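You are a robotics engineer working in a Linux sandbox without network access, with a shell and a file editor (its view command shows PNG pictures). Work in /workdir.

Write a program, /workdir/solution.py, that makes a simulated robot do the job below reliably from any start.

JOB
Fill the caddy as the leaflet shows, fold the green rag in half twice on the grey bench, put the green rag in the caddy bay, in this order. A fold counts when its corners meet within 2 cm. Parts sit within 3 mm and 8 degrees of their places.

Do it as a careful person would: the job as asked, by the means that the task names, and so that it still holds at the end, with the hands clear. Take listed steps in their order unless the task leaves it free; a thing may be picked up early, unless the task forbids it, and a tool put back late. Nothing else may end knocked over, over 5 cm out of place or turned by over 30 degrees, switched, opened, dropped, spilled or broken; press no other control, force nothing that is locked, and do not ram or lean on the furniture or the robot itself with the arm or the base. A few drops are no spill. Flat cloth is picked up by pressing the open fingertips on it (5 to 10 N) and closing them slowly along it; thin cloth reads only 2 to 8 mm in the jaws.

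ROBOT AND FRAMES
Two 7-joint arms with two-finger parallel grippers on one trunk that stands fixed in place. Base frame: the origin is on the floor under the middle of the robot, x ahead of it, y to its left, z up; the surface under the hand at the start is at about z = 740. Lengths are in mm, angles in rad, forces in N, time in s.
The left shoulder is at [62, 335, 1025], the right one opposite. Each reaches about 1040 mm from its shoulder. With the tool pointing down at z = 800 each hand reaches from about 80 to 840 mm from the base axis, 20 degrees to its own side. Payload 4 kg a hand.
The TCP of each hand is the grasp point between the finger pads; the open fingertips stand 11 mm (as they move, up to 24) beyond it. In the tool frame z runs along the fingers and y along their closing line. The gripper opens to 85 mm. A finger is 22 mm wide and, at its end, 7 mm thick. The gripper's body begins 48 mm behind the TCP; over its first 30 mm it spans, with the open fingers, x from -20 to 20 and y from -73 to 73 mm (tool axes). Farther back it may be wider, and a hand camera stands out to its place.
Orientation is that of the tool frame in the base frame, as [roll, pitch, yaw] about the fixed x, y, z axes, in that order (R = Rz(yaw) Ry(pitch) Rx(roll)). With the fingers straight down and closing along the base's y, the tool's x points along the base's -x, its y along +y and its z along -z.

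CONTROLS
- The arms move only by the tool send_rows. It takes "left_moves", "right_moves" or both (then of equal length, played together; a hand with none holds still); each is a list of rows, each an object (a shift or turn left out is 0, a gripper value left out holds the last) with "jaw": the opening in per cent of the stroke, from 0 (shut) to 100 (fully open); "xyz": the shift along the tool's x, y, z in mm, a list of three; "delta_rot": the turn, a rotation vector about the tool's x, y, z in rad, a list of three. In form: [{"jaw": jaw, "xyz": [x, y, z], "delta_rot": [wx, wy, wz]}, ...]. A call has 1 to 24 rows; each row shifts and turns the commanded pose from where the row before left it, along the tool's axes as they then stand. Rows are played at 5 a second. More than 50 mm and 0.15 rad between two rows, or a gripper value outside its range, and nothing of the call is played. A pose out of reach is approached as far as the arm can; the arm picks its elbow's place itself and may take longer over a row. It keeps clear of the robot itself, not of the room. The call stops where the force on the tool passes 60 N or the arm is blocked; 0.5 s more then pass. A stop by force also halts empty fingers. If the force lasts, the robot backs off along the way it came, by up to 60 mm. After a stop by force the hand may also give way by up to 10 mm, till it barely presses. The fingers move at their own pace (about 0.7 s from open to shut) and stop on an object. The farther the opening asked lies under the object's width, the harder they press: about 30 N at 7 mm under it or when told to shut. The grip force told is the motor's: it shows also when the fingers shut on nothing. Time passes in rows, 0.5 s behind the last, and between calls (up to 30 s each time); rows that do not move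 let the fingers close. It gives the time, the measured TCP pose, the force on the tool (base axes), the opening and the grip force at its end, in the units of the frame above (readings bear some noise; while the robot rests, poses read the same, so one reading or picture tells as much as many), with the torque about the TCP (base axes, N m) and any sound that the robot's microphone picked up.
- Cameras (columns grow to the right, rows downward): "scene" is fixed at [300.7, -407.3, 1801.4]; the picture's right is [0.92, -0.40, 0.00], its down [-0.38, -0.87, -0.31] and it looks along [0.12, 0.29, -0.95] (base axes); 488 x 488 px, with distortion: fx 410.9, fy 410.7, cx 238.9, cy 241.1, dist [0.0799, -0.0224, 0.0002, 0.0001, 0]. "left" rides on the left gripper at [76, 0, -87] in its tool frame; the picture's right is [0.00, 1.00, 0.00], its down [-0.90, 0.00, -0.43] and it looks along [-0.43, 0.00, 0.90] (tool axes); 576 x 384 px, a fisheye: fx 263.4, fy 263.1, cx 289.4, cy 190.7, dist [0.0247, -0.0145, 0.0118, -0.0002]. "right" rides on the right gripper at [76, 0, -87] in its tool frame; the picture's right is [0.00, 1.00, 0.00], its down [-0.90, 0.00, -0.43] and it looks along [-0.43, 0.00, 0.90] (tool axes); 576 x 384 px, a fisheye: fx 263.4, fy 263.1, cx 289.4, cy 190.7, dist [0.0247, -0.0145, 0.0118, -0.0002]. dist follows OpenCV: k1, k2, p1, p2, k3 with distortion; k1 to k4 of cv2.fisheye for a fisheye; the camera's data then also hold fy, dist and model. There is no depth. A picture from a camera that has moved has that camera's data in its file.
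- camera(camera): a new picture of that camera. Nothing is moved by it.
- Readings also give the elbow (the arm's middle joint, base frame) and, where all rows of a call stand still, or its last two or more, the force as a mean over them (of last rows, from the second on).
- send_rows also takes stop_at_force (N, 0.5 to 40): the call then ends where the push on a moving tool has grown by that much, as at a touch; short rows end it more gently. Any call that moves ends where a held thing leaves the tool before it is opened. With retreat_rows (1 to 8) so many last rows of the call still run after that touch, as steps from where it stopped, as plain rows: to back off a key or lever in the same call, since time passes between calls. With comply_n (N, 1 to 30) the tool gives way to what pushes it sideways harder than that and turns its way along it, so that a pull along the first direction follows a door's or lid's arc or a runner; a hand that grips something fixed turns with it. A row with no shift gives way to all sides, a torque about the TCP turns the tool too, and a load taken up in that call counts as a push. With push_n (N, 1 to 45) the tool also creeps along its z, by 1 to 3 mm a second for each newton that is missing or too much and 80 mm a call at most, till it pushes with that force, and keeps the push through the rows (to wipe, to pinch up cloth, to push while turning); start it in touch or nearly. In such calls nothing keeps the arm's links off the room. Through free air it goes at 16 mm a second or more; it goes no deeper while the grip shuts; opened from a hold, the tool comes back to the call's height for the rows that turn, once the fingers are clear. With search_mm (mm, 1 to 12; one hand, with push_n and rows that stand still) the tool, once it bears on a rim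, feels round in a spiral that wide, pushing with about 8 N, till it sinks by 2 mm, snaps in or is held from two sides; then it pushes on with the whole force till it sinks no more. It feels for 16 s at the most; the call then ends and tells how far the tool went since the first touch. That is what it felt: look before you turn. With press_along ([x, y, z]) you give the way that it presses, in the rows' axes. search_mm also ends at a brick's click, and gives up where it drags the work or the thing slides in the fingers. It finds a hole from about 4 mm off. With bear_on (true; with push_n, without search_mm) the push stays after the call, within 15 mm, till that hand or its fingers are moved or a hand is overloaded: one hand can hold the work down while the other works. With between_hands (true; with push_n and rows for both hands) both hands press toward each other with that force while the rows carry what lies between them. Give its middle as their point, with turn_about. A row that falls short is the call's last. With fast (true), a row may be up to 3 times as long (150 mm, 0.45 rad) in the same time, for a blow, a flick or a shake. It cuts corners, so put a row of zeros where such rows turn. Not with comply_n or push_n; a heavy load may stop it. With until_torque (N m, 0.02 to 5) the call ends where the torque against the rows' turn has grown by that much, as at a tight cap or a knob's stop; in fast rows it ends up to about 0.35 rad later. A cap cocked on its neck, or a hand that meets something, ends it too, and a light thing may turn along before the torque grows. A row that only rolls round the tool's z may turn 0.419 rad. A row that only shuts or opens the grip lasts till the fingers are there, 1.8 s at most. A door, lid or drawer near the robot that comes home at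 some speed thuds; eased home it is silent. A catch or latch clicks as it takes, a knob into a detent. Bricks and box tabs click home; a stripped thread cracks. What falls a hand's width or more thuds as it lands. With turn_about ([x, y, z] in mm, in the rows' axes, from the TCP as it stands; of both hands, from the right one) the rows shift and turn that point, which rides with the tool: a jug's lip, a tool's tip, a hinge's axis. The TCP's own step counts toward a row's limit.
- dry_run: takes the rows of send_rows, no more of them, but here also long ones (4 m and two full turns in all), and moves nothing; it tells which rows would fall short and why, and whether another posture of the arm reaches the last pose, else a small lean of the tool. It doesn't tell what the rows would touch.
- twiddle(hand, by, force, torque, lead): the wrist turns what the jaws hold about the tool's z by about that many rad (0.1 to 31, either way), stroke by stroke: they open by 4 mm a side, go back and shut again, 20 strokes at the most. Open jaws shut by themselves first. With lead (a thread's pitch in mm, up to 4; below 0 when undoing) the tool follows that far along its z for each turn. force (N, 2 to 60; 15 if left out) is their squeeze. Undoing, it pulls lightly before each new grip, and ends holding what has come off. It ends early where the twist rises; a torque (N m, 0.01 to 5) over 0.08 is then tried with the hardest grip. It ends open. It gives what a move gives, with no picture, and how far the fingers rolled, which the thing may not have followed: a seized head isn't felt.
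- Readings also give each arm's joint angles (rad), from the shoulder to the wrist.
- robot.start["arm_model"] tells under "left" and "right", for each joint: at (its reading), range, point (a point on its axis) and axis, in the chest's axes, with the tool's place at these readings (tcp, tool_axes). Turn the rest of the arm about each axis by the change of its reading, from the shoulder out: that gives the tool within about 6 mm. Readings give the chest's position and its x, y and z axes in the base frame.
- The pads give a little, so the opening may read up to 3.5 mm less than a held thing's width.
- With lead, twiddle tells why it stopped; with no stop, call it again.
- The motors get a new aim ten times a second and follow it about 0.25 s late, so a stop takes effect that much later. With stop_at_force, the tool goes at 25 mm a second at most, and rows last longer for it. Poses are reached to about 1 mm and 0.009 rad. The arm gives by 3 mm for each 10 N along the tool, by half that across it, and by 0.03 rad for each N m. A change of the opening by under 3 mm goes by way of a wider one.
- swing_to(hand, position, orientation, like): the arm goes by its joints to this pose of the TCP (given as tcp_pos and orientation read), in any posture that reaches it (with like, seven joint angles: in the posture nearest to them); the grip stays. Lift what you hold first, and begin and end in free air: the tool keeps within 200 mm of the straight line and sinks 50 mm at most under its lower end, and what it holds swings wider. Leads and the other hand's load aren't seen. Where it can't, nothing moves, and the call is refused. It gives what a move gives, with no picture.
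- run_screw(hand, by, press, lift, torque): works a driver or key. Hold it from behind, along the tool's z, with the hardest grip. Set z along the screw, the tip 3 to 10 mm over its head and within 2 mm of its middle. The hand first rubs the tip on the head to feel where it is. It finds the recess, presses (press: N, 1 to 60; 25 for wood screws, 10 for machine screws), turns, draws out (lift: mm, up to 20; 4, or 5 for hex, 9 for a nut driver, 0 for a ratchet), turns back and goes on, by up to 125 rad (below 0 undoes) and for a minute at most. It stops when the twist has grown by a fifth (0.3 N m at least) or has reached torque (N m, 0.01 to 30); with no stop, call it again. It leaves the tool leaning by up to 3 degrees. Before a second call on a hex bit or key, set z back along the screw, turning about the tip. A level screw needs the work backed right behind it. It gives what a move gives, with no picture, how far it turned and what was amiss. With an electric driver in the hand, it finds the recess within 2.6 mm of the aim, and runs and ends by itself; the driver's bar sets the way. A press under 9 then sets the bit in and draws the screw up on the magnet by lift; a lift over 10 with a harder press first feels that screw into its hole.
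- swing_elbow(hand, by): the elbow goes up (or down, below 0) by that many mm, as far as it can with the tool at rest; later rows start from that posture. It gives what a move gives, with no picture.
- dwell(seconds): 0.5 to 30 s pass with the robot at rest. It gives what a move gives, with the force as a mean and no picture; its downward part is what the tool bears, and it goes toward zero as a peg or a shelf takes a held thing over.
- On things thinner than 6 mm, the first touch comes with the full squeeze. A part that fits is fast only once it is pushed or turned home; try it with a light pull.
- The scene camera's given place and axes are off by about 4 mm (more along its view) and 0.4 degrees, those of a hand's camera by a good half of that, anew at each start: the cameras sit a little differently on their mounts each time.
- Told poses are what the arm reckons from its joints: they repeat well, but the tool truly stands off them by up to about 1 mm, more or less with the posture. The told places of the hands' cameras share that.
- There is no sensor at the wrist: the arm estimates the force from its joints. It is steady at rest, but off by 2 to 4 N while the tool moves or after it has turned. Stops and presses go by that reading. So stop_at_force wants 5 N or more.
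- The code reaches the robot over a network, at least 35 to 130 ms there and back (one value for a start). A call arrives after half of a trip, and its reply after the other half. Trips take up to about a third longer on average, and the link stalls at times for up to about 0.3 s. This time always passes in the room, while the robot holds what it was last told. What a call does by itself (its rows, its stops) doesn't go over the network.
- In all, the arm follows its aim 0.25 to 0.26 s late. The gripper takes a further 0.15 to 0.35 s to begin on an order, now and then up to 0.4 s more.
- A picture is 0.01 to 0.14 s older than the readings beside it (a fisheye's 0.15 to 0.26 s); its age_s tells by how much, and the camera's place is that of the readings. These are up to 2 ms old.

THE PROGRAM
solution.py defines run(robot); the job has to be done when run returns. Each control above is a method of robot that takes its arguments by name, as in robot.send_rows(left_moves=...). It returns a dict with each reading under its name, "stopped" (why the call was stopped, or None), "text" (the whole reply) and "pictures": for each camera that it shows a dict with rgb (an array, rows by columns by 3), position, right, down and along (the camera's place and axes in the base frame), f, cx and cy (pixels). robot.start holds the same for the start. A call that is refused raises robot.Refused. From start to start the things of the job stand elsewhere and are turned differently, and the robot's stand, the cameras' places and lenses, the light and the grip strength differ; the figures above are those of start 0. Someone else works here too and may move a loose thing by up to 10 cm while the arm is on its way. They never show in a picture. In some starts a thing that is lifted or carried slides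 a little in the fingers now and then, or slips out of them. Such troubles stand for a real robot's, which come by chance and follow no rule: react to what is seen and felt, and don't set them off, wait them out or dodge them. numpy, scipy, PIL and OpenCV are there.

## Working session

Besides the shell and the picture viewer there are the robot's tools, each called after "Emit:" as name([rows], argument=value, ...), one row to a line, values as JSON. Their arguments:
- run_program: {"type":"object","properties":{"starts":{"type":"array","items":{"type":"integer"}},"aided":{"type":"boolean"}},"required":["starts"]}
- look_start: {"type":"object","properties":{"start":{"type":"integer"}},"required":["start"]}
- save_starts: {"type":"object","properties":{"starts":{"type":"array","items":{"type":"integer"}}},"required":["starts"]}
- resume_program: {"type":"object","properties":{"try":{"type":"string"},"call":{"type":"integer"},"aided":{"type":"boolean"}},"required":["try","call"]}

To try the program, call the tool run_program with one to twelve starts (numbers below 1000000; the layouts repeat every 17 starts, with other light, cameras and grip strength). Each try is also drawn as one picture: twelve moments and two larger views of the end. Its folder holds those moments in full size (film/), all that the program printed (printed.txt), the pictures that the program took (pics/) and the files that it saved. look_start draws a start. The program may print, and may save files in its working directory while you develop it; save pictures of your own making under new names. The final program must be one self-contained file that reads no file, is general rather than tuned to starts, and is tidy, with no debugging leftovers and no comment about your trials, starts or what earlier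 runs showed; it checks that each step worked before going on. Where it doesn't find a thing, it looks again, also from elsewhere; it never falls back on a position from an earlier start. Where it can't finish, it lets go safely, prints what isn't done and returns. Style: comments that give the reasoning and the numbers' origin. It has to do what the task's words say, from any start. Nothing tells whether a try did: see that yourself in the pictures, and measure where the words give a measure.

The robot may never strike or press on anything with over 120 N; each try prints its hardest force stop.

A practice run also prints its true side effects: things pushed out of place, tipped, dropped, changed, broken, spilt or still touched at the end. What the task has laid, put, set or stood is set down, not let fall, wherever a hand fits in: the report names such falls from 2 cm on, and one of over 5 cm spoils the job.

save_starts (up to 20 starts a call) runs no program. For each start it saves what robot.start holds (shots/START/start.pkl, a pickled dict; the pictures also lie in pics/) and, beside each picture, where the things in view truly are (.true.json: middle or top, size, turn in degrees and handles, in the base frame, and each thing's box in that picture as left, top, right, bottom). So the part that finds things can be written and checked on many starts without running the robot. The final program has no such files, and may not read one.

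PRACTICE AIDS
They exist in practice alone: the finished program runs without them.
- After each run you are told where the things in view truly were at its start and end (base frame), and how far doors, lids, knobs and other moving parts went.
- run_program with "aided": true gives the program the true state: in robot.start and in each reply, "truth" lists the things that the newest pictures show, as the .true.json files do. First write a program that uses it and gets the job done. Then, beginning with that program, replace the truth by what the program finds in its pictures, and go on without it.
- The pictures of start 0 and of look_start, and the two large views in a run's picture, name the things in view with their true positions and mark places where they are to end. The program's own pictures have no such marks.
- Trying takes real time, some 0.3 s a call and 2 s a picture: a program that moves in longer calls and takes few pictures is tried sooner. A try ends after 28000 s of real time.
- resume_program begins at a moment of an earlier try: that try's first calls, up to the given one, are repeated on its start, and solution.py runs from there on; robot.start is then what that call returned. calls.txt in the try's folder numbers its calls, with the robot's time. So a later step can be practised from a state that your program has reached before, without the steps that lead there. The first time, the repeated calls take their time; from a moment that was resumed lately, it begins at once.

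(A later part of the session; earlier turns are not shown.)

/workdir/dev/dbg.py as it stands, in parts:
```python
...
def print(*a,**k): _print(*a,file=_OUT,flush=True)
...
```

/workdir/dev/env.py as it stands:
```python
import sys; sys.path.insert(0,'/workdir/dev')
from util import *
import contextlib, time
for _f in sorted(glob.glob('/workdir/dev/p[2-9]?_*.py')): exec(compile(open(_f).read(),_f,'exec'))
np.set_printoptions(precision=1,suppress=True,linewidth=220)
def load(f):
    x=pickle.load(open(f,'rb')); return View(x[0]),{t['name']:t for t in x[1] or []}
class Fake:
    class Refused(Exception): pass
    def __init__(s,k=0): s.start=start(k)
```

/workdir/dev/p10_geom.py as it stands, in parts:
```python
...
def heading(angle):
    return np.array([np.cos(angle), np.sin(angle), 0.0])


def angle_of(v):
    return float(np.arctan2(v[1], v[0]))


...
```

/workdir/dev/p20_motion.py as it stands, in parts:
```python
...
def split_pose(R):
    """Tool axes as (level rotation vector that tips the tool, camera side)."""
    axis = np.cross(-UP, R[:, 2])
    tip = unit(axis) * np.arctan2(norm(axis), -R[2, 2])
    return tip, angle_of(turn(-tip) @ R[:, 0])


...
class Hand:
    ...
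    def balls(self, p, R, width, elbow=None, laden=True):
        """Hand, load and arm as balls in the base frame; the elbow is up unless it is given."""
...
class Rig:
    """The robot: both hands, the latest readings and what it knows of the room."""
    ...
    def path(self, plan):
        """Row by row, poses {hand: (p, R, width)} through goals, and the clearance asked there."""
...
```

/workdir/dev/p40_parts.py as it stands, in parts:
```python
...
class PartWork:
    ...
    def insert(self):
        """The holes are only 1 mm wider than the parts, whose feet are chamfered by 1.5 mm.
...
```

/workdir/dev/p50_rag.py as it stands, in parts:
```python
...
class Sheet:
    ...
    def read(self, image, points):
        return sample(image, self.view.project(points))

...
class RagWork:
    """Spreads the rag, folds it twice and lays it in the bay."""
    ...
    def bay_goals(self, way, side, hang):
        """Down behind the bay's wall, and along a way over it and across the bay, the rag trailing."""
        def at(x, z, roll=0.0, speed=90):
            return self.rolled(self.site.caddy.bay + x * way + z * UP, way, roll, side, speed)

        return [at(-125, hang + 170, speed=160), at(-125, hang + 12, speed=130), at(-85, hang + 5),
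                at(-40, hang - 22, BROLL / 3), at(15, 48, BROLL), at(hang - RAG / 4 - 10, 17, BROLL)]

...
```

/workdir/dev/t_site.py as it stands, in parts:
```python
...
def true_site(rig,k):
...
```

```bash
cd /workdir; export OMP_NUM_THREADS=1; grep "!15" runs/051_start14/out.txt | cut -c1-300; python3 - <<'E'
import sys; sys.path.insert(0,'/workdir/dev')
import json
from env import *
for run,ns in (('051_start14',(153,154,155)),('051_start10',(142,143,144))):
  for l in open(f'/workdir/runs/{run}/log.jsonl'):
    r=json.loads(l)
    if r['n'] in ns and 'left_tcp_pos' in r:
        M=Rotation.from_euler('xyz',r['left_orientation']).as_matrix(); p=np.array(r['left_tcp_pos'])
        print(run,r['n'],p,'wrist',p-309.5*M[:,2],'elbow',r['left_elbow'],'side',round(split_pose(M)[1],2),r['left_joint angles'],'R elbow',r['right_elbow'],r['right_tcp_pos'])
exec(open('/workdir/dev/t_site.py').read())
LAST=14
for k in range(17):
    rig=Rig(Fake(k)); site=true_site(rig,k); w=RagWork(rig,site); out=[]
    for s in (1,-1):
      way=heading(site.caddy.yaw+s*np.pi/2)
      for flip in (-1,1):
        o=''
        for BROLL in (0.8,0.55,0.3):
            try:
                g=w.bay_goals(way,angle_of(way)+flip*np.pi/2,130)
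                gap=min(rig.room.gap(rig.left.balls(x.p,x.R,w_),['bay']) for x,w_ in [(x,4) for x in g]+[(g[-1],32)])
                x=g[-1]; o+=f" {int((x.p-309.5*x.R[:,2])[0])}/{np.degrees(np.arccos(-x.R[2,2])):.0f}"+('' if gap[0]>0 else gap[1][:3])
            except Blocked: o+=' -'
        out.append(f"{np.degrees(angle_of(way)):.0f},{flip}:{o}")
    print(k,site.caddy.bay[:2].astype(int),' | '.join(out))
E
```

```text
  !155 ["left hand out of reach, : row 3 (row 3: the arm would meet the robot's body; short by 10.0 mm and 0.0 rad)"]
051_start14 153 [ 442.1 -255.2  787.8] wrist [ 220.6 -250.8 1004. ] elbow [-7.0, -73.0, 1127.0] side 1.55 [1.758, 1.312, 1.058, 1.257, -0.365, 0.651, -2.707] R elbow [162.0, -398.0, 1427.1] [450.4, -519.2, 1075.2]
051_start14 154 [ 442.1 -255.1  787.6] wrist [ 220.6 -250.7 1003.8] elbow [-7.0, -73.0, 1127.0] side 1.55 [1.758, 1.312, 1.058, 1.257, -0.365, 0.651, -2.707] R elbow [162.0, -398.0, 1427.1] [450.4, -519.2, 1075.2]
051_start14 155 [ 427.8 -254.5  801.6] wrist [ 203.8 -247.7 1015.1] elbow [16.9, -57.8, 1183.1] side 1.56 [1.7, 1.176, 0.789, 1.292, 0.131, 0.621, -3.06] R elbow [162.0, -398.0, 1427.1] [450.4, -519.2, 1075.2]
051_start10 142 [ 598.5 -243.6  902.1] wrist [ 577.1 -127.6 1188.2] elbow [338.0, 75.0, 1211.0] side -1.38 [0.757, 1.108, 0.148, 0.539, -0.401, 1.208, 0.757] R elbow [115.9, -375.0, 1439.1] [391.6, -518.6, 1076.1]
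051_start10 143 [ 426.6 -285.1  781.3] wrist [ 209.5 -326.6  997.9] elbow [61.0, -79.2, 1123.0] side -1.38 [1.585, 1.325, 0.728, 0.85, 0.11, 1.04, -0.045] R elbow [115.9, -375.0, 1439.1] [391.6, -518.5, 1076.2]
051_start10 144 [ 434.6 -283.5  789.4] wrist [ 217.6 -325.6 1006. ] elbow [65.8, -78.0, 1126.8] side -1.38 [1.573, 1.316, 0.728, 0.843, 0.113, 1.047, -0.033] R elbow [115.9, -375.0, 1439.1] [391.6, -518.5, 1076.1]Traceback (most recent call last):
  File "<stdin>", line 20, in <module>
  File "/workdir/dev/p50_rag.py", line 584, in bay_goals
    at(-40, hang - 22, BROLL / 3), at(15, 48, BROLL), at(hang - RAG / 4 - 10, 17, BROLL)]
                       ^^^^^
NameError: name 'BROLL' is not defined
```

```bash
cd /workdir; export OMP_NUM_THREADS=1; cat > tmp/bay.py <<'E'
import sys; sys.path.insert(0,'/workdir/dev')
from env import *
import env
exec(open('/workdir/dev/t_site.py').read())
for k in range(17):
    rig=Rig(Fake(k)); site=true_site(rig,k); w=RagWork(rig,site); out=[]
    for s in (1,-1):
      way=heading(site.caddy.yaw+s*np.pi/2)
      for flip in (-1,1):
        o=''
        for env.BROLL in (0.8,0.5,0.25,0):
            try:
                g=w.bay_goals(way,angle_of(way)+flip*np.pi/2,130)
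                gap=min(rig.room.gap(rig.left.balls(x.p,x.R,w_),['bay']) for x,w_ in [(x,4) for x in g]+[(g[-1],32)])
                x=g[-1]; o+=f" {int((x.p-309.5*x.R[:,2])[0])}/{np.degrees(np.arccos(-x.R[2,2])):.0f}"+('' if gap[0]>0 else gap[1][:3])
            except Blocked: o+=' -'
        out.append(f"{np.degrees(angle_of(way)):.0f},{flip}:{o}")
    print(k,site.caddy.bay[:2].astype(int),' | '.join(out))
E
python3 tmp/bay.py
```

```text
0 [ 486 -142] -5,-1: - 698/43 618/17 532/0 | -5,1: - 698/43 618/17 532/0 | 175,-1: 201/46cad - 361/15 441/0 | 175,1: 201/46cad 281/29 358/14 441/0
1 [572 -26] 162,-1: - - - - | 162,1: - - - - | -18,-1: - - - 615/0 | -18,1: - - - 615/0
2 [537  88] -166,-1: 271/47cad 337/29 - 492/0 | -166,1: 271/47cad 337/29 412/14 492/0 | 14,-1: 768/54cad 736/29 661/14 581/0 | 14,1: 768/54cad 736/29 661/14 581/0
3 [ 425 -157] -168,-1: - 217/29 - 367/10 | -168,1: 145/46cad 223/29 299/14 380/0 | 12,-1: 682/49cad 624/29 550/14 469/0 | 12,1: 682/49cad 624/29 550/14 469/0
4 [425  27] 169,-1: 130/51cad 215/30 - 380/0 | 169,1: 130/51cad 215/30 296/15 380/0 | -11,-1: 722/53cad 627/29 551/14 470/0 | -11,1: 722/53cad 627/29 551/14 470/0
5 [ 507 -133] 168,-1: 218/47cad - 382/14 463/0 | 168,1: 218/47cad 306/29 382/14 463/0 | -12,-1: - - 652/22 552/0 | -12,1: - - 652/22 552/0
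6 [ 543 -179] -7,-1: - - 689/39 596/10 | -7,1: - - 689/39cup 596/10 | 173,-1: - - - - | 173,1: - - - -
7 [ 520 -101] 164,-1: - - - - | 164,1: - - - - | -16,-1: - - 671/24 564/0 | -16,1: - - 671/24 564/0
8 [550 -97] 156,-1: - - - - | 156,1: - - - - | -24,-1: - - - 592/0 | -24,1: - - - 592/0
9 [480 -97] -174,-1: 196/46cad 272/29 - 435/0 | -174,1: 196/46cad 275/29 352/14 435/0 | 6,-1: 729/58cad 678/30 608/14 526/0 | 6,1: 729/58cad 678/30 608/14 526/0
10 [ 480 -275] 11,-1: - 643/42 584/24 514/10 | 11,1: - 643/42 584/24 514/10 | -169,-1: - 263/33 - 418/15bru | -169,1: 200/46cad 278/29 354/14 432/3
11 [ 525 -158] -9,-1: - - 672/31 572/2 | -9,1: - - 672/31 572/2 | 171,-1: - - - - | 171,1: - - - -
12 [508 -35] 162,-1: 201/54cad - 386/14 464/0 | 162,1: 201/54cad 303/29 386/14 464/0 | -18,-1: - - 630/14 551/0 | -18,1: - - 630/14 551/0
13 [363 -75] -159,-1: - - 223/18 - | -159,1: 97/46cad 171/29 243/14 321/0 | 21,-1: 630/46cad 555/29 483/14 406/0 | 21,1: - - - -
14 [ 510 -256] -1,-1: - - 638/34 558/15 | -1,1: - - 638/34 558/15 | 179,-1: 225/46cad - 384/20 465/2 | 179,1: 225/46cad 305/29 382/14 465/2
15 [ 468 -127] -92,-1: - 330/37 453/14 466/0 | -92,1: - 330/37 453/14 466/0 | 88,-1: 495/46cad 475/29 472/14 469/0 | 88,1: 495/46cad - 432/16 469/0
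16 [ 539 -220] -7,-1: - - 687/47cup 596/17 | -7,1: - - 687/47cup 596/17 | 173,-1: - - - - | 173,1: - - - -
```

```bash
cd /workdir/dev; wc -l *.py; cat var.sh; cat p50_rag.py
```

```text
     1 arm.py
    15 data.py
    46 dbg.py
    21 dbg_parts.py
    31 dbg_rag.py
     4 ed.py
    10 env.py
    36 fake.py
    28 layouts.py
    13 lg.py
    16 mont.py
   199 p10_geom.py
   359 p20_motion.py
   239 p30_sight.py
   184 p35_things.py
   190 p38_site.py
   330 p40_parts.py
   606 p50_rag.py
   178 r2.py
    46 replay.py
    19 state.py
    14 sum.py
    30 t_drag.py
    14 t_fold2.py
    33 t_guard.py
     6 t_parts.py
    22 t_rag.py
    20 t_scoop.py
    11 t_site.py
    10 t_stow.py
    27 t_survey.py
    22 tops.py
    26 util.py
     1 var.py
  2807 total
cd /workdir/dev; echo "VAR=$1" > var.py; shift; ./mk.sh p10_geom.py p20_motion.py dbg.py arm.py var.py "$@"


# ---------------------------------------------------------- seeing the rag

# The rag's print: six cells a side, each a green field and then a pale line, so
# that one of any two opposite edges ends in a pale hem.
RAG, CELL, LINE = 297.0, 49.5, 7.0


def tints(view):
    """Log ratios green/red and green/blue, zero on grey things, and log brightness."""
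    rgb = cv2.GaussianBlur(view.rgb.astype(np.float32), (0, 0), 0.7) + 6
    red, green, blue = np.moveaxis(np.log(rgb), 2, 0)
    a, b = green - red, green - blue
    grey = (np.abs(a) < 0.22) & (np.abs(b) < 0.25) & (rgb[..., 1] > 60)
    return a - np.median(a[grey]), b - np.median(b[grey]), green


class Corner:
    """One of the rag's own corners, with its edges ahead and back along the outline."""

    def __init__(self, p, ahead, back):
        self.p, self.ahead, self.back = p, ahead, back


class Sheet:
    """The rag as one picture shows it, mapped onto the surface under it."""

    def __init__(self, view, z=BENCH + 2):
        self.view, self.z = view, z
        self.rgb = view.rgb.astype(np.float32)
        self.green = np.minimum(*tints(view)[:2])
        origin = np.array([100.0, -600.0, z])
        x, y = np.meshgrid(np.arange(900.0), np.arange(1400.0), indexing="ij")
        green = self.read(self.green, origin + np.dstack([x, y, 0 * x]))
        core = cv2.erode((green > 0.14).astype(np.uint8), np.ones((9, 9))) > 0
        if core.sum() < 800:
            raise Trouble("the rag is not in view")
        self.level = float(np.median(green[core]))
        mask = cv2.morphologyEx((green > 0.45 * self.level).astype(np.uint8), cv2.MORPH_OPEN,
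                                np.ones((3, 3)))
        mask = cv2.morphologyEx(mask, cv2.MORPH_CLOSE,  # bridges the pale lines
                                cv2.getStructuringElement(cv2.MORPH_ELLIPSE, (21, 21)))
        line = max(cv2.findContours(mask, cv2.RETR_EXTERNAL, cv2.CHAIN_APPROX_NONE)[0],
                   key=cv2.contourArea)
        self.area = cv2.contourArea(line)
        self.origin, self.mask = origin, cv2.drawContours(0 * mask, [line], 0, 1, -1)
        rows, columns = np.nonzero(self.mask[::2, ::2])
        self.points = origin + 2.0 * np.column_stack([rows, columns, 0 * rows])
        self.middle = self.points.mean(0)
        ring = ndimage.gaussian_filter1d(line[:, 0, ::-1].astype(float), 1.5, axis=0, mode="wrap")
        if cv2.contourArea(ring.astype(np.float32), True) < 0:
            ring = ring[::-1]
        ring = np.vstack([ring, ring[:1]])
        run = np.append(0, np.cumsum(np.linalg.norm(np.diff(ring, axis=0), axis=1)))
        at = np.arange(0, run[-1], 2.0)  # anticlockwise, a point every 2 mm
        self.outline = origin + np.column_stack([np.interp(at, run, ring[:, 0]),
                                                 np.interp(at, run, ring[:, 1]), 0 * at])

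    def read(self, image, points):
        return sample(image, self.view.project(points))

    def profile(self, image, p, u, steps, half_width):
        """Values at p + steps * u, as the median over a band across u."""
        across = np.arange(-half_width, half_width + 1, 2.0)[:, None, None] * np.cross(UP, u)
        return np.median(self.read(image, p + np.asarray(steps)[:, None] * u + across), axis=0)

    def along(self, i):
        return self.outline[np.asarray(i) % len(self.outline)]

    def end(self, u):
        """The farthest point along u, and the way into the cloth from there."""
        p = self.outline[np.argmax(self.outline @ u)]
        near = self.points[np.linalg.norm(self.points - p, axis=1) < 55]
        return p, unit(near.mean(0) - p)

    def corners(self):
        """Square bends of the outline where the print starts as it does at an edge."""
        def edge(i, j):
            points = self.along(np.arange(i, j, np.sign(j - i)))
            _, spread, axes = np.linalg.svd(points - points.mean(0), full_matrices=False)
            way = axes[0] * np.sign(axes[0] @ (points[-1] - points[0]))
            return points.mean(0), way, spread[1] / np.sqrt(len(points))

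        def cell(p, u, v):
            g = self.profile(self.green, p + 22 * u, v, np.arange(64.0), 15)
            return (min(g[6:35].min(), g[55:].max()) - g[39:52].min()) / max(np.median(g[6:35]), 0.05)

        i = np.arange(len(self.outline))
        a, b = self.along(i + 12) - self.outline, self.along(i - 12) - self.outline
        inner = np.arctan2(np.cross(a, b)[:, 2], (a * b).sum(1)) % (2 * np.pi)
        found = []
        for k in i[(inner == ndimage.minimum_filter1d(inner, 15, mode="wrap")) & (inner < 2.1)]:
            (p, u, bent_u), (q, v, bent_v) = edge(k + 3, k + 26), edge(k - 3, k - 26)
            if abs(u @ v) > 0.35 or max(bent_u, bent_v) > 2.2:
                continue
            p = p + u * np.linalg.solve(np.column_stack([u, -v])[:2], (q - p)[:2])[0]
            if min(cell(p, u, v), cell(p, v, u)) > 0.35 and norm(p - self.outline[k]) < 9:
                found.append(Corner(p, u, v))
        return found

    def covers(self, points):
        return sample(self.mask, (np.asarray(points) - self.origin)[..., 1::-1]) > 0

    def runs(self):
        """Stretches of the outline that follow a thread, as (first, last) index.

        There the pale lines meet the outline squarely and a cell apart.
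        """
        count = len(self.outline)
        i = np.arange(count)
        tangent = self.along(i + 8) - self.along(i - 8)
        tangent /= np.linalg.norm(tangent, axis=1)[:, None]
        depth = np.arange(5, 34, 4.0)[:, None]
        bands = np.array([self.read(self.green, self.outline[:, None] + depth * way[:, None])
                          for way in np.cross(UP, tangent) + np.multiply.outer([0, -0.17, 0.17], tangent)])
        pale, field = bands.max(2).min(0), np.median(bands[0], axis=1)
        beside = np.minimum(np.roll(field, 7), np.roll(field, -7))
        lines = i[(pale == ndimage.minimum_filter1d(pale, 21, mode="wrap")) & (pale < 0.72 * beside)
                  & (beside > 0.6 * self.level)]

        def linked(a, b):
            chord = self.along(b) - self.along(a)
            return (abs(norm(chord) - CELL) < 9 and (b - a) % count < 32
                    and min(unit(chord) @ tangent[a], unit(chord) @ tangent[b]) > 0.95)

        def reach(a, step):
            beyond = self.along(a + step * np.arange(26)) - self.along(a)
            straight = np.abs(np.cross(beyond, tangent[a % count])[:, 2]) < 4 + np.arange(26) / 8
            return a + step * (np.argmin(np.append(straight, False)) - 1)

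        links = {a: b for a, b in zip(lines, np.roll(lines, -1)) if linked(a, b)}
        found = []
        for first in set(links) - set(links.values()):
            last = first
            while last in links:
                last = links[last]
            found.append((reach(first, -1), reach(first + (last - first) % count, 1)))
        return found

    def inset(self, i, step, ridge):
        """The first place from outline point i on where a pinch has both fingers on the cloth."""
        inward = np.cross(UP, ridge)
        fingers = np.array([way * 26 * inward + x * ridge for way in (-1, 1) for x in (-8, 8)])
        for k in range(9, 40):
            p = self.along(i + step * k) + 32 * inward
            if self.covers(p + fingers).all():
                return p
        return None

    def pale_line(self, p, u, within=9):
        """The middle of the pale line that crosses the way u near p, or None."""
        steps = np.arange(-within - 6, within + 6.1, 0.5)
        g = ndimage.gaussian_filter1d(self.profile(self.green, p, u, steps, 14), 3)
        k = int(np.argmin(g))
        if abs(steps[k]) > within or g[k] > 0.72 * min(g[:k].max(), g[k:].max()):
            return None
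        return p + steps[k] * u

    def border(self, p, u, half_width=14):
        """Where the green ends on the way u from p, a point within 40 mm of that edge."""
        steps = np.arange(-40, 40, 0.5)
        g = self.profile(self.green, p, u, steps, half_width)
        green = np.nonzero(g > 0.62 * self.level)[0]
        if not len(green):
            raise Trouble("the rag's edge is not where its outline is")
        return p + steps[green.max()] * u

    def near_corner(self, guess, out, n):
        """The green's corner near a guess, where an end facing `out` meets the edge facing -n."""
        p, q = self.border(guess + 35 * n, out, 24), self.border(guess - 35 * out, -n, 24)
        return p + n * ((q - p) @ n)

    def hem(self, a, b):
        """Width of pale cloth outside the green along the edge a to b, in line widths."""
        u, steps = np.cross(unit(b - a), UP), np.arange(-56, 19.0)
        starts = [self.border(p, u) for p in np.linspace(a, b, 14)[2:-2]]
        rgb = np.median([self.profile(self.rgb, p, u, steps, 14) for p in starts], axis=0)
        green, bench = rgb[26:46].mean(0), rgb[-5:].mean(0)
        pale = rgb[:22][np.argmax(rgb[:22, 0])]
        shares = np.linalg.lstsq(np.column_stack([pale - bench, green - bench]), (rgb - bench).T,
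                                 rcond=None)[0][0]
        return float(shares[55:65].sum() / max(shares[:22].sum(), 1.0))

    def rectangle(self):
        """Middle, long axis, the two side lengths and the share of it that is green."""
        middle, size, angle = cv2.minAreaRect(self.outline[:, :2].astype(np.float32))
        axis = heading(np.radians(angle) + (np.pi / 2 if size[1] > size[0] else 0))
        return at_height(middle, self.z), axis, max(size), min(size), self.area / np.prod(size)

    def midline(self, first, last):
        """Ends of the middle line that runs beside a stretch of the outline.

        None unless that is a whole free edge and the cloth is flat to well beyond
        the line: full width, and the printed lines at their pitch.
        """
        if last - first < 125:
            return None
        edge = self.along(np.arange(first + 8, last - 7))
        e = unit(edge[-20:].mean(0) - edge[:20].mean(0))
        n = np.cross(UP, e)
        local = (self.points - edge.mean(0)) @ np.column_stack([e, n])
        low, high = np.percentile(local[(local[:, 1] > 20) & (local[:, 1] < 200), 0], [0.5, 99.5])
        covered = ((local > [low, 0]) & (local < [high, 235])).all(1).sum() * 4 / ((high - low) * 235)
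        if abs(high - low - (RAG - LINE)) > 13 or covered < 0.93:
            return None
        a, b = (edge.mean(0) + x * e for x in (low, high))
        hem = self.hem(a, b) > 0.45
        ends = []
        for corner, out in ((a, -e), (b, e)):
            p = self.border(corner - 27 * out, -n) - LINE / 2 * n
            if not self.covers([p + 250 * n]).all():  # a deeper flap would not drop open
                return None
            for _ in range(3):
                p = self.pale_line(p + CELL * n, n, 6)
                if p is None:
                    return None
            # The middle is one border of the third line: the one away from the hem.
            ends.append(self.border(p + 20 * n, out, 10) - n * (20 + (LINE if hem else -LINE) / 2))
        return ends if abs(norm(ends[1] - ends[0]) - (RAG - LINE)) < 14 else None


# -------------------------------------------------------- handling the rag

class Hold:
    """A pinch at a point of the bench: the fingertips slide and raise a pleat along `ridge`."""

    WIDTH = 48.0

    def __init__(self, hand, p, ridge, tilt=np.zeros(3)):
        self.hand, self.p, self.ridge = hand, at_height(p, BENCH), ridge
        side = angle_of(ridge)
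        self.side = side + np.pi * (abs(wrap(side - hand.bearing(p))) > 2.5)
        self.leaning = {"along": self.side, "tilt": tilt}

        def place(R):
            lean = R[2, 0]  # a leaning fingertip touches with a corner, 11 mm off its middle
            return self.p + 4 * UP - R @ [-11 * np.clip(lean / 0.15, -1, 1), 0, finger_length(self.WIDTH)]

        self.tcp, self.R = hand.least_lean(place, self.side, **self.leaning)

    def moved(self, by):
        return Hold(self.hand, self.p + by, self.ridge, self.leaning["tilt"])


class RagWork:
    """Spreads the rag, folds it twice and lays it in the bay."""

    PLEAT = 24.0  # half of a pinch's opening stands between the pads
    JUT = 26.0  # how far an end that is to be gripped juts over the bench's side
    # Jaw readings: a layer squeezes to 1.1 mm, and a pleat or a folded edge has two.
    HELD, MANY = 1.4, 3.4

    def __init__(self, rig, site):
        self.rig, self.site = rig, site
        self.left, self.right = rig.hands
        # The free part of the bench, left of the caddy and not too near the left shoulder.
        self.near = max(site.front + 35, 330)
        self.low, self.high = site.caddy.left, site.left
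        self.mid = min(self.low + 235, (self.low + self.high) / 2 + 5)

    # -- moves

    def look_down(self, hand, target, distance, side=0.0):
        hand.go(hand.shifted(UP * max(900 - hand.tip[2], 0), jaw=60), hand.aim(target, distance, side))
        return Sheet(hand.look())

    def see(self, x, y, distance, room=170):
        """Look down with the left hand's camera; the right hand makes so much room."""
        left, right = self.left, self.right
        for hand in (right, left):
            if hand.tip[2] < 800:
                self.rise([hand], 810 - hand.tip[2])
        aside = right.tip_at(np.array([self.near + 60, max(self.low - room, -520), 1050]), 0.6, jaw=60)
        if norm(right.p - aside.p) > 20:
            right.go(right.shifted(UP * max(930 - right.tip[2], 0) - 20 * LEFT), aside)
        return self.look_down(left, np.array([x, y, BENCH]), distance)

    def pinch(self, holds, push):
        """Close on the cloth and lift it a little."""
        rig, open_ = self.rig, 100 * Hold.WIDTH / Hand.STROKE
        high = 220 if max(h.hand.tip[2] for h in holds) > BENCH + 120 else 45
        rig.go({h.hand: [h.hand.tip_at(h.p + high * UP, h.side, jaw=h.WIDTH, tilt=h.leaning["tilt"]),
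                         h.hand.tip_at(h.p + 30 * UP, h.side, **h.leaning),
                         Goal(h.tcp, h.R, speed=60)] for h in holds}, touching=["bench"])
        rig.send({h.hand: [{"jaw": open_}] * 3 for h in holds}, push_n=push)
        closing = [{"jaw": jaw} for jaw in (*np.linspace(open_, 0, 9), 0)]
        rig.send({h.hand: closing for h in holds}, push_n=push)
< truncated lines 326-358 >
...ing=["bench"])

    def slip_off(self, hand, width=13):
        """Open, the lower finger staying where it is, and draw a slanted hand back from under the cloth."""
        up = hand.R[:, 1] * np.sign(hand.R[2, 1]) * (width - 13) / 2
        hand.go(Goal(hand.p + up / 2, jaw=width / 2), Goal(hand.p + up, jaw=width), touching=["bench", "bay"])
        hand.grip(width)
        back = -40 * hand.R[:, 2]
        hand.go(hand.shifted(back, 50), hand.shifted(back + 60 * UP), touching=["bench", "bay"])

    @staticmethod
    def apart(span):
        """The lean that keeps the hands' bodies clear of each other at a span."""
        return float(np.interp(span, [90, 200], [0.36, 0.0]))

    def abreast(self, span, *places, left_at=None):
        """Both hands, `span` apart across the robot, through (x, height, speed).

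        From where they stand they wheel round their middle, so the span is kept.
        """
        left, right = self.left, self.right
        y = max(self.mid, self.low + 50 + span / 2) if left_at is None else left_at - span / 2
        stops = [(np.array([x, y, BENCH + z]), np.pi / 2, speed) for x, z, speed in places]
        middle, angle = (left.tip + right.tip) / 2, angle_of(left.tip - right.tip)
        for t in np.linspace(1, 0, int(abs(angle - np.pi / 2) / 0.4) + 2)[1:-1]:
            stops.insert(0, (middle + t * (stops[-len(places)][0] - middle),
                             angle + t * (np.pi / 2 - angle), places[0][2]))
        self.rig.go({hand: [hand.tip_at(p + way * span / 2 * heading(side), side, speed,
                                        tilt=toward(-way * heading(side), self.apart(span)))
                            for p, side, speed in stops]
                     for hand, way in ((left, 1), (right, -1))}, touching=["bench"])

    def lay_out(self, hang, start, left_at=None):
        """Lift what both hands hold, draw it taut and lay it down trailing.

        The hands go forward a little faster than down, so that the lower edge
        is drawn back flat as it lands.
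        """
        rig, left, right = self.rig, self.left, self.right
        span = max(norm(left.tip - right.tip) - 10, 88)
        self.rise(rig.hands, 70)
        self.abreast(span, (start + 20, hang + 55, 180))
        pull = [{"xyz": (left.R.T @ LEFT * 10).tolist()}] * int((430 - span) / 10 + 1)
        taut = rig.send({left: pull}, stop_at_force=5.5)
        span = max(norm(left.tip - right.tip) - 7, 88)
        if not taut or min(left.width, right.width) < 0.6:
            raise Trouble("the rag slipped")
        self.abreast(span, (start - 15, hang + 40, 150), left_at=left_at)
        rig.wait(1.0)
        self.abreast(span, (start - 5, hang + 15, 120), (start + hang + 30, 13, 120), left_at=left_at)

    def on_bench(self, p):
        return p[0] > self.site.front + 25 and p[1] < self.high - 25

    def across(self, a, b):
        """Pinches for both hands at two points, with the pleats on their line.

        The left arm can reach over the right one, but not the other way round.
        """
        a, b = sorted((a, b), key=lambda p: -p @ heading(1.0))
        e, lean = unit(a - b), self.apart(norm(a - b))
        if e @ heading(1.0) < 0.2 or norm(a - b) < 90 or not (self.on_bench(a) and self.on_bench(b)):
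            raise Blocked("the two places do not suit the hands")
        return Hold(self.left, a, e, tilt=toward(-e, lean)), Hold(self.right, b, e, tilt=toward(e, lean))

    # -- spreading

    def draw_out(self, ends):
        """Hang the rag from the first end that the left hand can take, and lay it down trailing.

        Gives the place and the way from which it was drawn; the hand still holds.
        """
        left = self.left
        for p, inward in ends:
            with contextlib.suppress(Blocked):
                if self.on_bench(p + 32 * inward):
                    self.take(Hold(left, p + 32 * inward, -inward))
                    break
        else:
            raise Trouble("no end of the rag can be taken")
        # The rag hangs up to 400 mm long; on a narrow bench it is laid askew.
        side = np.arcsin(np.clip((self.high - self.low - 30) / 450, 0.6, 0.97))
        way, first = heading(side), np.array([self.near + 30, self.low + 60, BENCH])
        over = np.array([self.near + 110, self.mid, 960])
        left.go(left.shifted(30 * UP + 30 * unit(over - left.tip), 100), left.tip_at(over),
                left.tip_at(first + 70 * way + 420 * UP, side), left.tip_at(first + 415 * UP, side, 100),
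                touching=["bench"])
        self.rig.wait(0.8)
        left.go(left.tip_at(first + 450 * way + 20 * UP, speed=150))
        return first, way

    def open_up(self, sheet, attempt):
        """Get two neighbouring corners into the hands and lay the rag down from them.

        Whatever hangs lowest is a corner, and it trails last when the rag is laid
        down. Hung from one place, that gives a first corner; hung taut between
        that place and this corner, it gives one of the corner's neighbours.
        """
        left, right = self.left, self.right
        ends = [(c.p, unit(c.ahead + c.back)) for c in sheet.corners()][attempt % 3:]
        first, way = self.draw_out(ends + [sheet.end(heading(2.4 * (attempt + k))) for k in range(8)])
        if left.width > self.MANY:  # the pinch has kept folds together
            self.let_go(left)
            sheet = self.look_down(left, first + 170 * way, 480)
            self.draw_out([sheet.end(-heading(angle_of(way) + off)) for off in (0, 0.5, -0.5)])
        tip, inward = self.look_down(right, first + 130 * way, 380, 0.6).end(-way)
        self.take(Hold(right, tip + 32 * inward, inward))
        self.lay_out(245, self.near - 10)
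        self.let_go(left)
        sheet = self.look_down(left, np.array([self.near + 140, right.tip[1] + 200, BENCH]), 480)
        if sheet.area < 0.65 * RAG ** 2:
            tip, inward = sheet.end(-AHEAD)
            edge = unit((tip - right.tip) * [1, 1, 0])
            inward = np.cross(UP, edge) * np.sign(np.cross(UP, edge) @ inward)
            ridge = heading(min(angle_of(edge) % (2 * np.pi), 2.0))  # the wrist turns no farther
            self.take(Hold(left, tip - 20 * edge + 30 * inward, ridge), aside={left: 6 * edge})
            self.lay_out(245, self.near - 10)
        self.let_go(*[hand for hand in self.rig.hands if hand.width < 20])

    def rehang(self, sheet):
        """Hang the rag from the edge that has trailed and lay it down anew; tells whether it could."""
        for first, last in sorted(sheet.runs(), key=lambda run: run[0] - run[1]):
            e = unit(sheet.along(last) - sheet.along(first))
            a, b = sheet.inset(first, 1, e), sheet.inset(last, -1, e)
            if e[1] < -0.7 and last - first > 85 and a is not None and b is not None:
                with contextlib.suppress(Blocked):
                    flap = np.clip(RAG - 2 * (last - first), 10, 60) * e  # what the edge lacks is folded in
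                    self.take(*self.across(a, b), aside={self.left: flap, self.right: -flap})
                    self.lay_out(245, self.near - 10)
                    self.let_go(self.left, self.right)
                    return True
        return False

    def spread(self, tries=0):
        """Work the rag flat; gives the holds on its middle line.

        Once it is open, so many `tries` are spent on its near edge.
        """
        for attempt in range(20):
            try:
                sheet = self.see(self.near + 155, self.mid, 510)
                for run in sheet.runs():
                    ends = sheet.midline(*run)
                    if ends:
                        with contextlib.suppress(Blocked):
                            return self.middle_holds(*ends)
                tries -= 1
                if tries < 0 or not self.rehang(sheet):
                    self.open_up(sheet, attempt)
                    tries = 3
            except Trouble as trouble:
                self.recover(trouble)
        raise Trouble("the rag could not be spread")

    def recover(self, trouble):
        """Set down whatever the hands hold, on the free part of the bench."""
        print("rag:", trouble)
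        rig = self.rig
        high = [hand for hand in rig.hands if 0.5 < hand.width < 15 and hand.tip[2] > BENCH + 60]
        for hand in rig.hands:
            if hand not in high:
                hand.grip(45)
        with contextlib.suppress(Trouble):
            if len(high) == 2:
                self.abreast(max(norm(self.left.tip - self.right.tip) - 10, 88), (self.near + 230, 20, 150))
            elif high:
                hand, way = high[0], high[0] is self.left
                down = np.array([self.near + 200, self.mid + (90 if way else -90), BENCH + 30])
                hand.go(hand.tip_at(at_height(down, hand.tip[2]) - 120 * AHEAD), hand.tip_at(down, speed=150))
        for hand in high:
            hand.grip(45)

    # -- folding

    def middle_holds(self, a, b):
        e = unit(b - a)
        # The half that lands first goes round the outside of the bend and comes
        # out some mm short, so it is given that much more.
        shift = np.cross(UP, e) * np.sign(np.cross(UP, e)[0]) * -3
        return self.across(a + 20 * e + shift, b - 20 * e + shift)

    def fold_once(self, holds):
        """Lift the flat cloth by its middle line: the halves hang side by side."""
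        self.take(*holds)
        self.lay_out(RAG / 2 - self.PLEAT, self.site.front + 50, left_at=self.high + 5)
        self.let_go(self.left, self.right, sweep=AHEAD)

    def half(self):
        """The once-folded rag: sheet, middle, and the way along the crease."""
        sheet = self.see(self.site.front + 150, self.high - 100, 300, room=600)
        middle, axis, long, short, filled = sheet.rectangle()
        if not (RAG - 20 < long < RAG + 10 and RAG / 2 - 16 < short < RAG / 2 + 11 and filled > 0.9):
            raise Trouble(f"the first fold came out {long:.0f} by {short:.0f} mm")
        return sheet, middle, axis * np.sign(axis[1])

    def take_overhang(self, edge, out):
        """Grip the cloth that juts over the bench at `edge`, one finger from below.

        On the bench a fingertip rides over the lowest layer; here it gets under all.
        """
        left, side, width = self.left, angle_of(np.cross(out, UP)), 80.0
        jut = edge[1] - self.high

        def goal(y, z, width, speed):  # for the tip of the lower pad
            pad = at_height(edge, BENCH + z) + (y - jut) * out
            pose = left.least_lean(lambda R: pad - R @ [0, -width / 2, finger_length(width)], side,
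                                   along=side, tilt=toward(-out, 0.9))
            return Goal(*pose, jaw=width, speed=speed)

        under = -0.8 * jut - 16  # the slanted pad then passes beneath the cloth's edge
        left.go(goal(jut + 22, 170, width, 200), goal(jut + 22, 30, width, 200),
                goal(jut + 22, under, width, 100))
        left.go(goal(11, under, width, 50), goal(6, 2, width, 50),
                *[goal(5, 2, w, 50) for w in np.linspace(width, 0, 11)[1:]], touching=["bench"])
        left.grip(0)
        if left.width < self.HELD:
            raise Trouble("the fingers missed the rag's end")

    def rolled(self, point, way, roll, side, speed=90):
        """The goal for the left fingertips at a point, with the wrist tipped along a way."""
        return self.left.tip_at(point, side, speed, along=side, tilt=toward(-way, roll))

    def fold_again(self):
        """Carry the half's left end over onto the right one.

        It is first drawn out so far that the new crease comes to jut over the
        bench's side: only there can all four layers be gripped as they lie.
        """
        left = self.left
        sheet, middle, e = self.half()
        n = np.cross(e, UP)
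        free, taken = (sheet.near_corner(middle + way * RAG / 2 * e - RAG / 4 * n, way * e, n) for way in (-1, 1))
        # The pale hem lies outside the green that was measured, at one end or the other.
        hem = LINE * (sheet.hem(free + 115 * n, free + 5 * n) > 0.45)
        self.take_overhang(taken + ACROSS * n, e)
        side, across, length = left.side, (left.tip - taken) @ n, (left.tip - free) @ e + hem
        origin = at_height(left.tip + e * (self.high - left.tip[1]) / e[1], BENCH)

        def at(y, z, roll, speed=90):
            return self.rolled(origin + y * e + z * UP, e, roll, side, speed)

        left.go(at(15, 35, 0.7), at(DRAW, 95, 0.3), at(60, 108, 0.1), at(self.JUT + 10, 110, 0.0), touching=["bench"])
        guess = origin + (self.JUT - RAG / 2) * e - across * n
        free = Sheet(left.look()).near_corner(guess, -e, n)
        origin = at_height(free, BENCH) + across * n + (RAG - length - hem) * e
        left.go(at(88, 98, -0.3), at(38, 62, -0.8), at(6, 36, -0.9), at(-LAST, 19, -0.9), touching=["bench"])
        self.slip_off(left)

    def quarter(self):
        sheet = self.see(self.site.front + 150, self.high - 50, 280, room=600)
        middle, axis, long, short, filled = sheet.rectangle()
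        if not (short > RAG / 2 - 20 and long < RAG / 2 + 14 and filled > 0.88):
            raise Trouble(f"the second fold came out {long:.0f} by {short:.0f} mm")
        return sheet, middle, axis

    # -- stowing

    def bay_goals(self, way, side, hang):
        """Down behind the bay's wall, and along a way over it and across the bay, the rag trailing."""
        def at(x, z, roll=0.0, speed=90):
            return self.rolled(self.site.caddy.bay + x * way + z * UP, way, roll, side, speed)

        return [at(-125, hang + 170, speed=160), at(-125, hang + 12, speed=130), at(-85, hang + 5),
                at(-40, hang - 22, BROLL / 3), at(15, 48, BROLL), at(hang - RAG / 4 - 10, 17, BROLL)]

    def stow(self):
        """Take the folded rag by its last crease and lay it in the bay."""
        left = self.left
        sheet, middle, axis = self.quarter()
        out = min((axis, -axis, np.cross(UP, axis), np.cross(axis, UP)), key=lambda u: -u[1])
        self.take_overhang(sheet.border(middle + RAG / 4 * out, out, 40), out)
        hang = (left.tip - sheet.border(middle - RAG / 4 * out, -out, 40)) @ out
        left.go(self.rolled(left.tip + 55 * UP, out, 0.6, left.side), left.tip_at(left.tip + 300 * UP),
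                touching=["bench"])
        ways = sorted((heading(self.site.caddy.yaw + k * np.pi / 2) for k in (1, -1)), key=lambda u: u @ heading(-0.5))
        for flip, way in itertools.product((-1, 1), ways):
            with contextlib.suppress(Blocked):
                goals = self.bay_goals(way, angle_of(way) + flip * np.pi / 2, hang)
                self.rig.rows({left: goals}, touching=["bay"])
                break
        else:
            raise Trouble("the hand does not fit into the bay")
        left.go(*goals[:2])
        self.rig.wait(1.0)
        left.go(*goals[2:], touching=["bay"])
        self.slip_off(left, 32)
```

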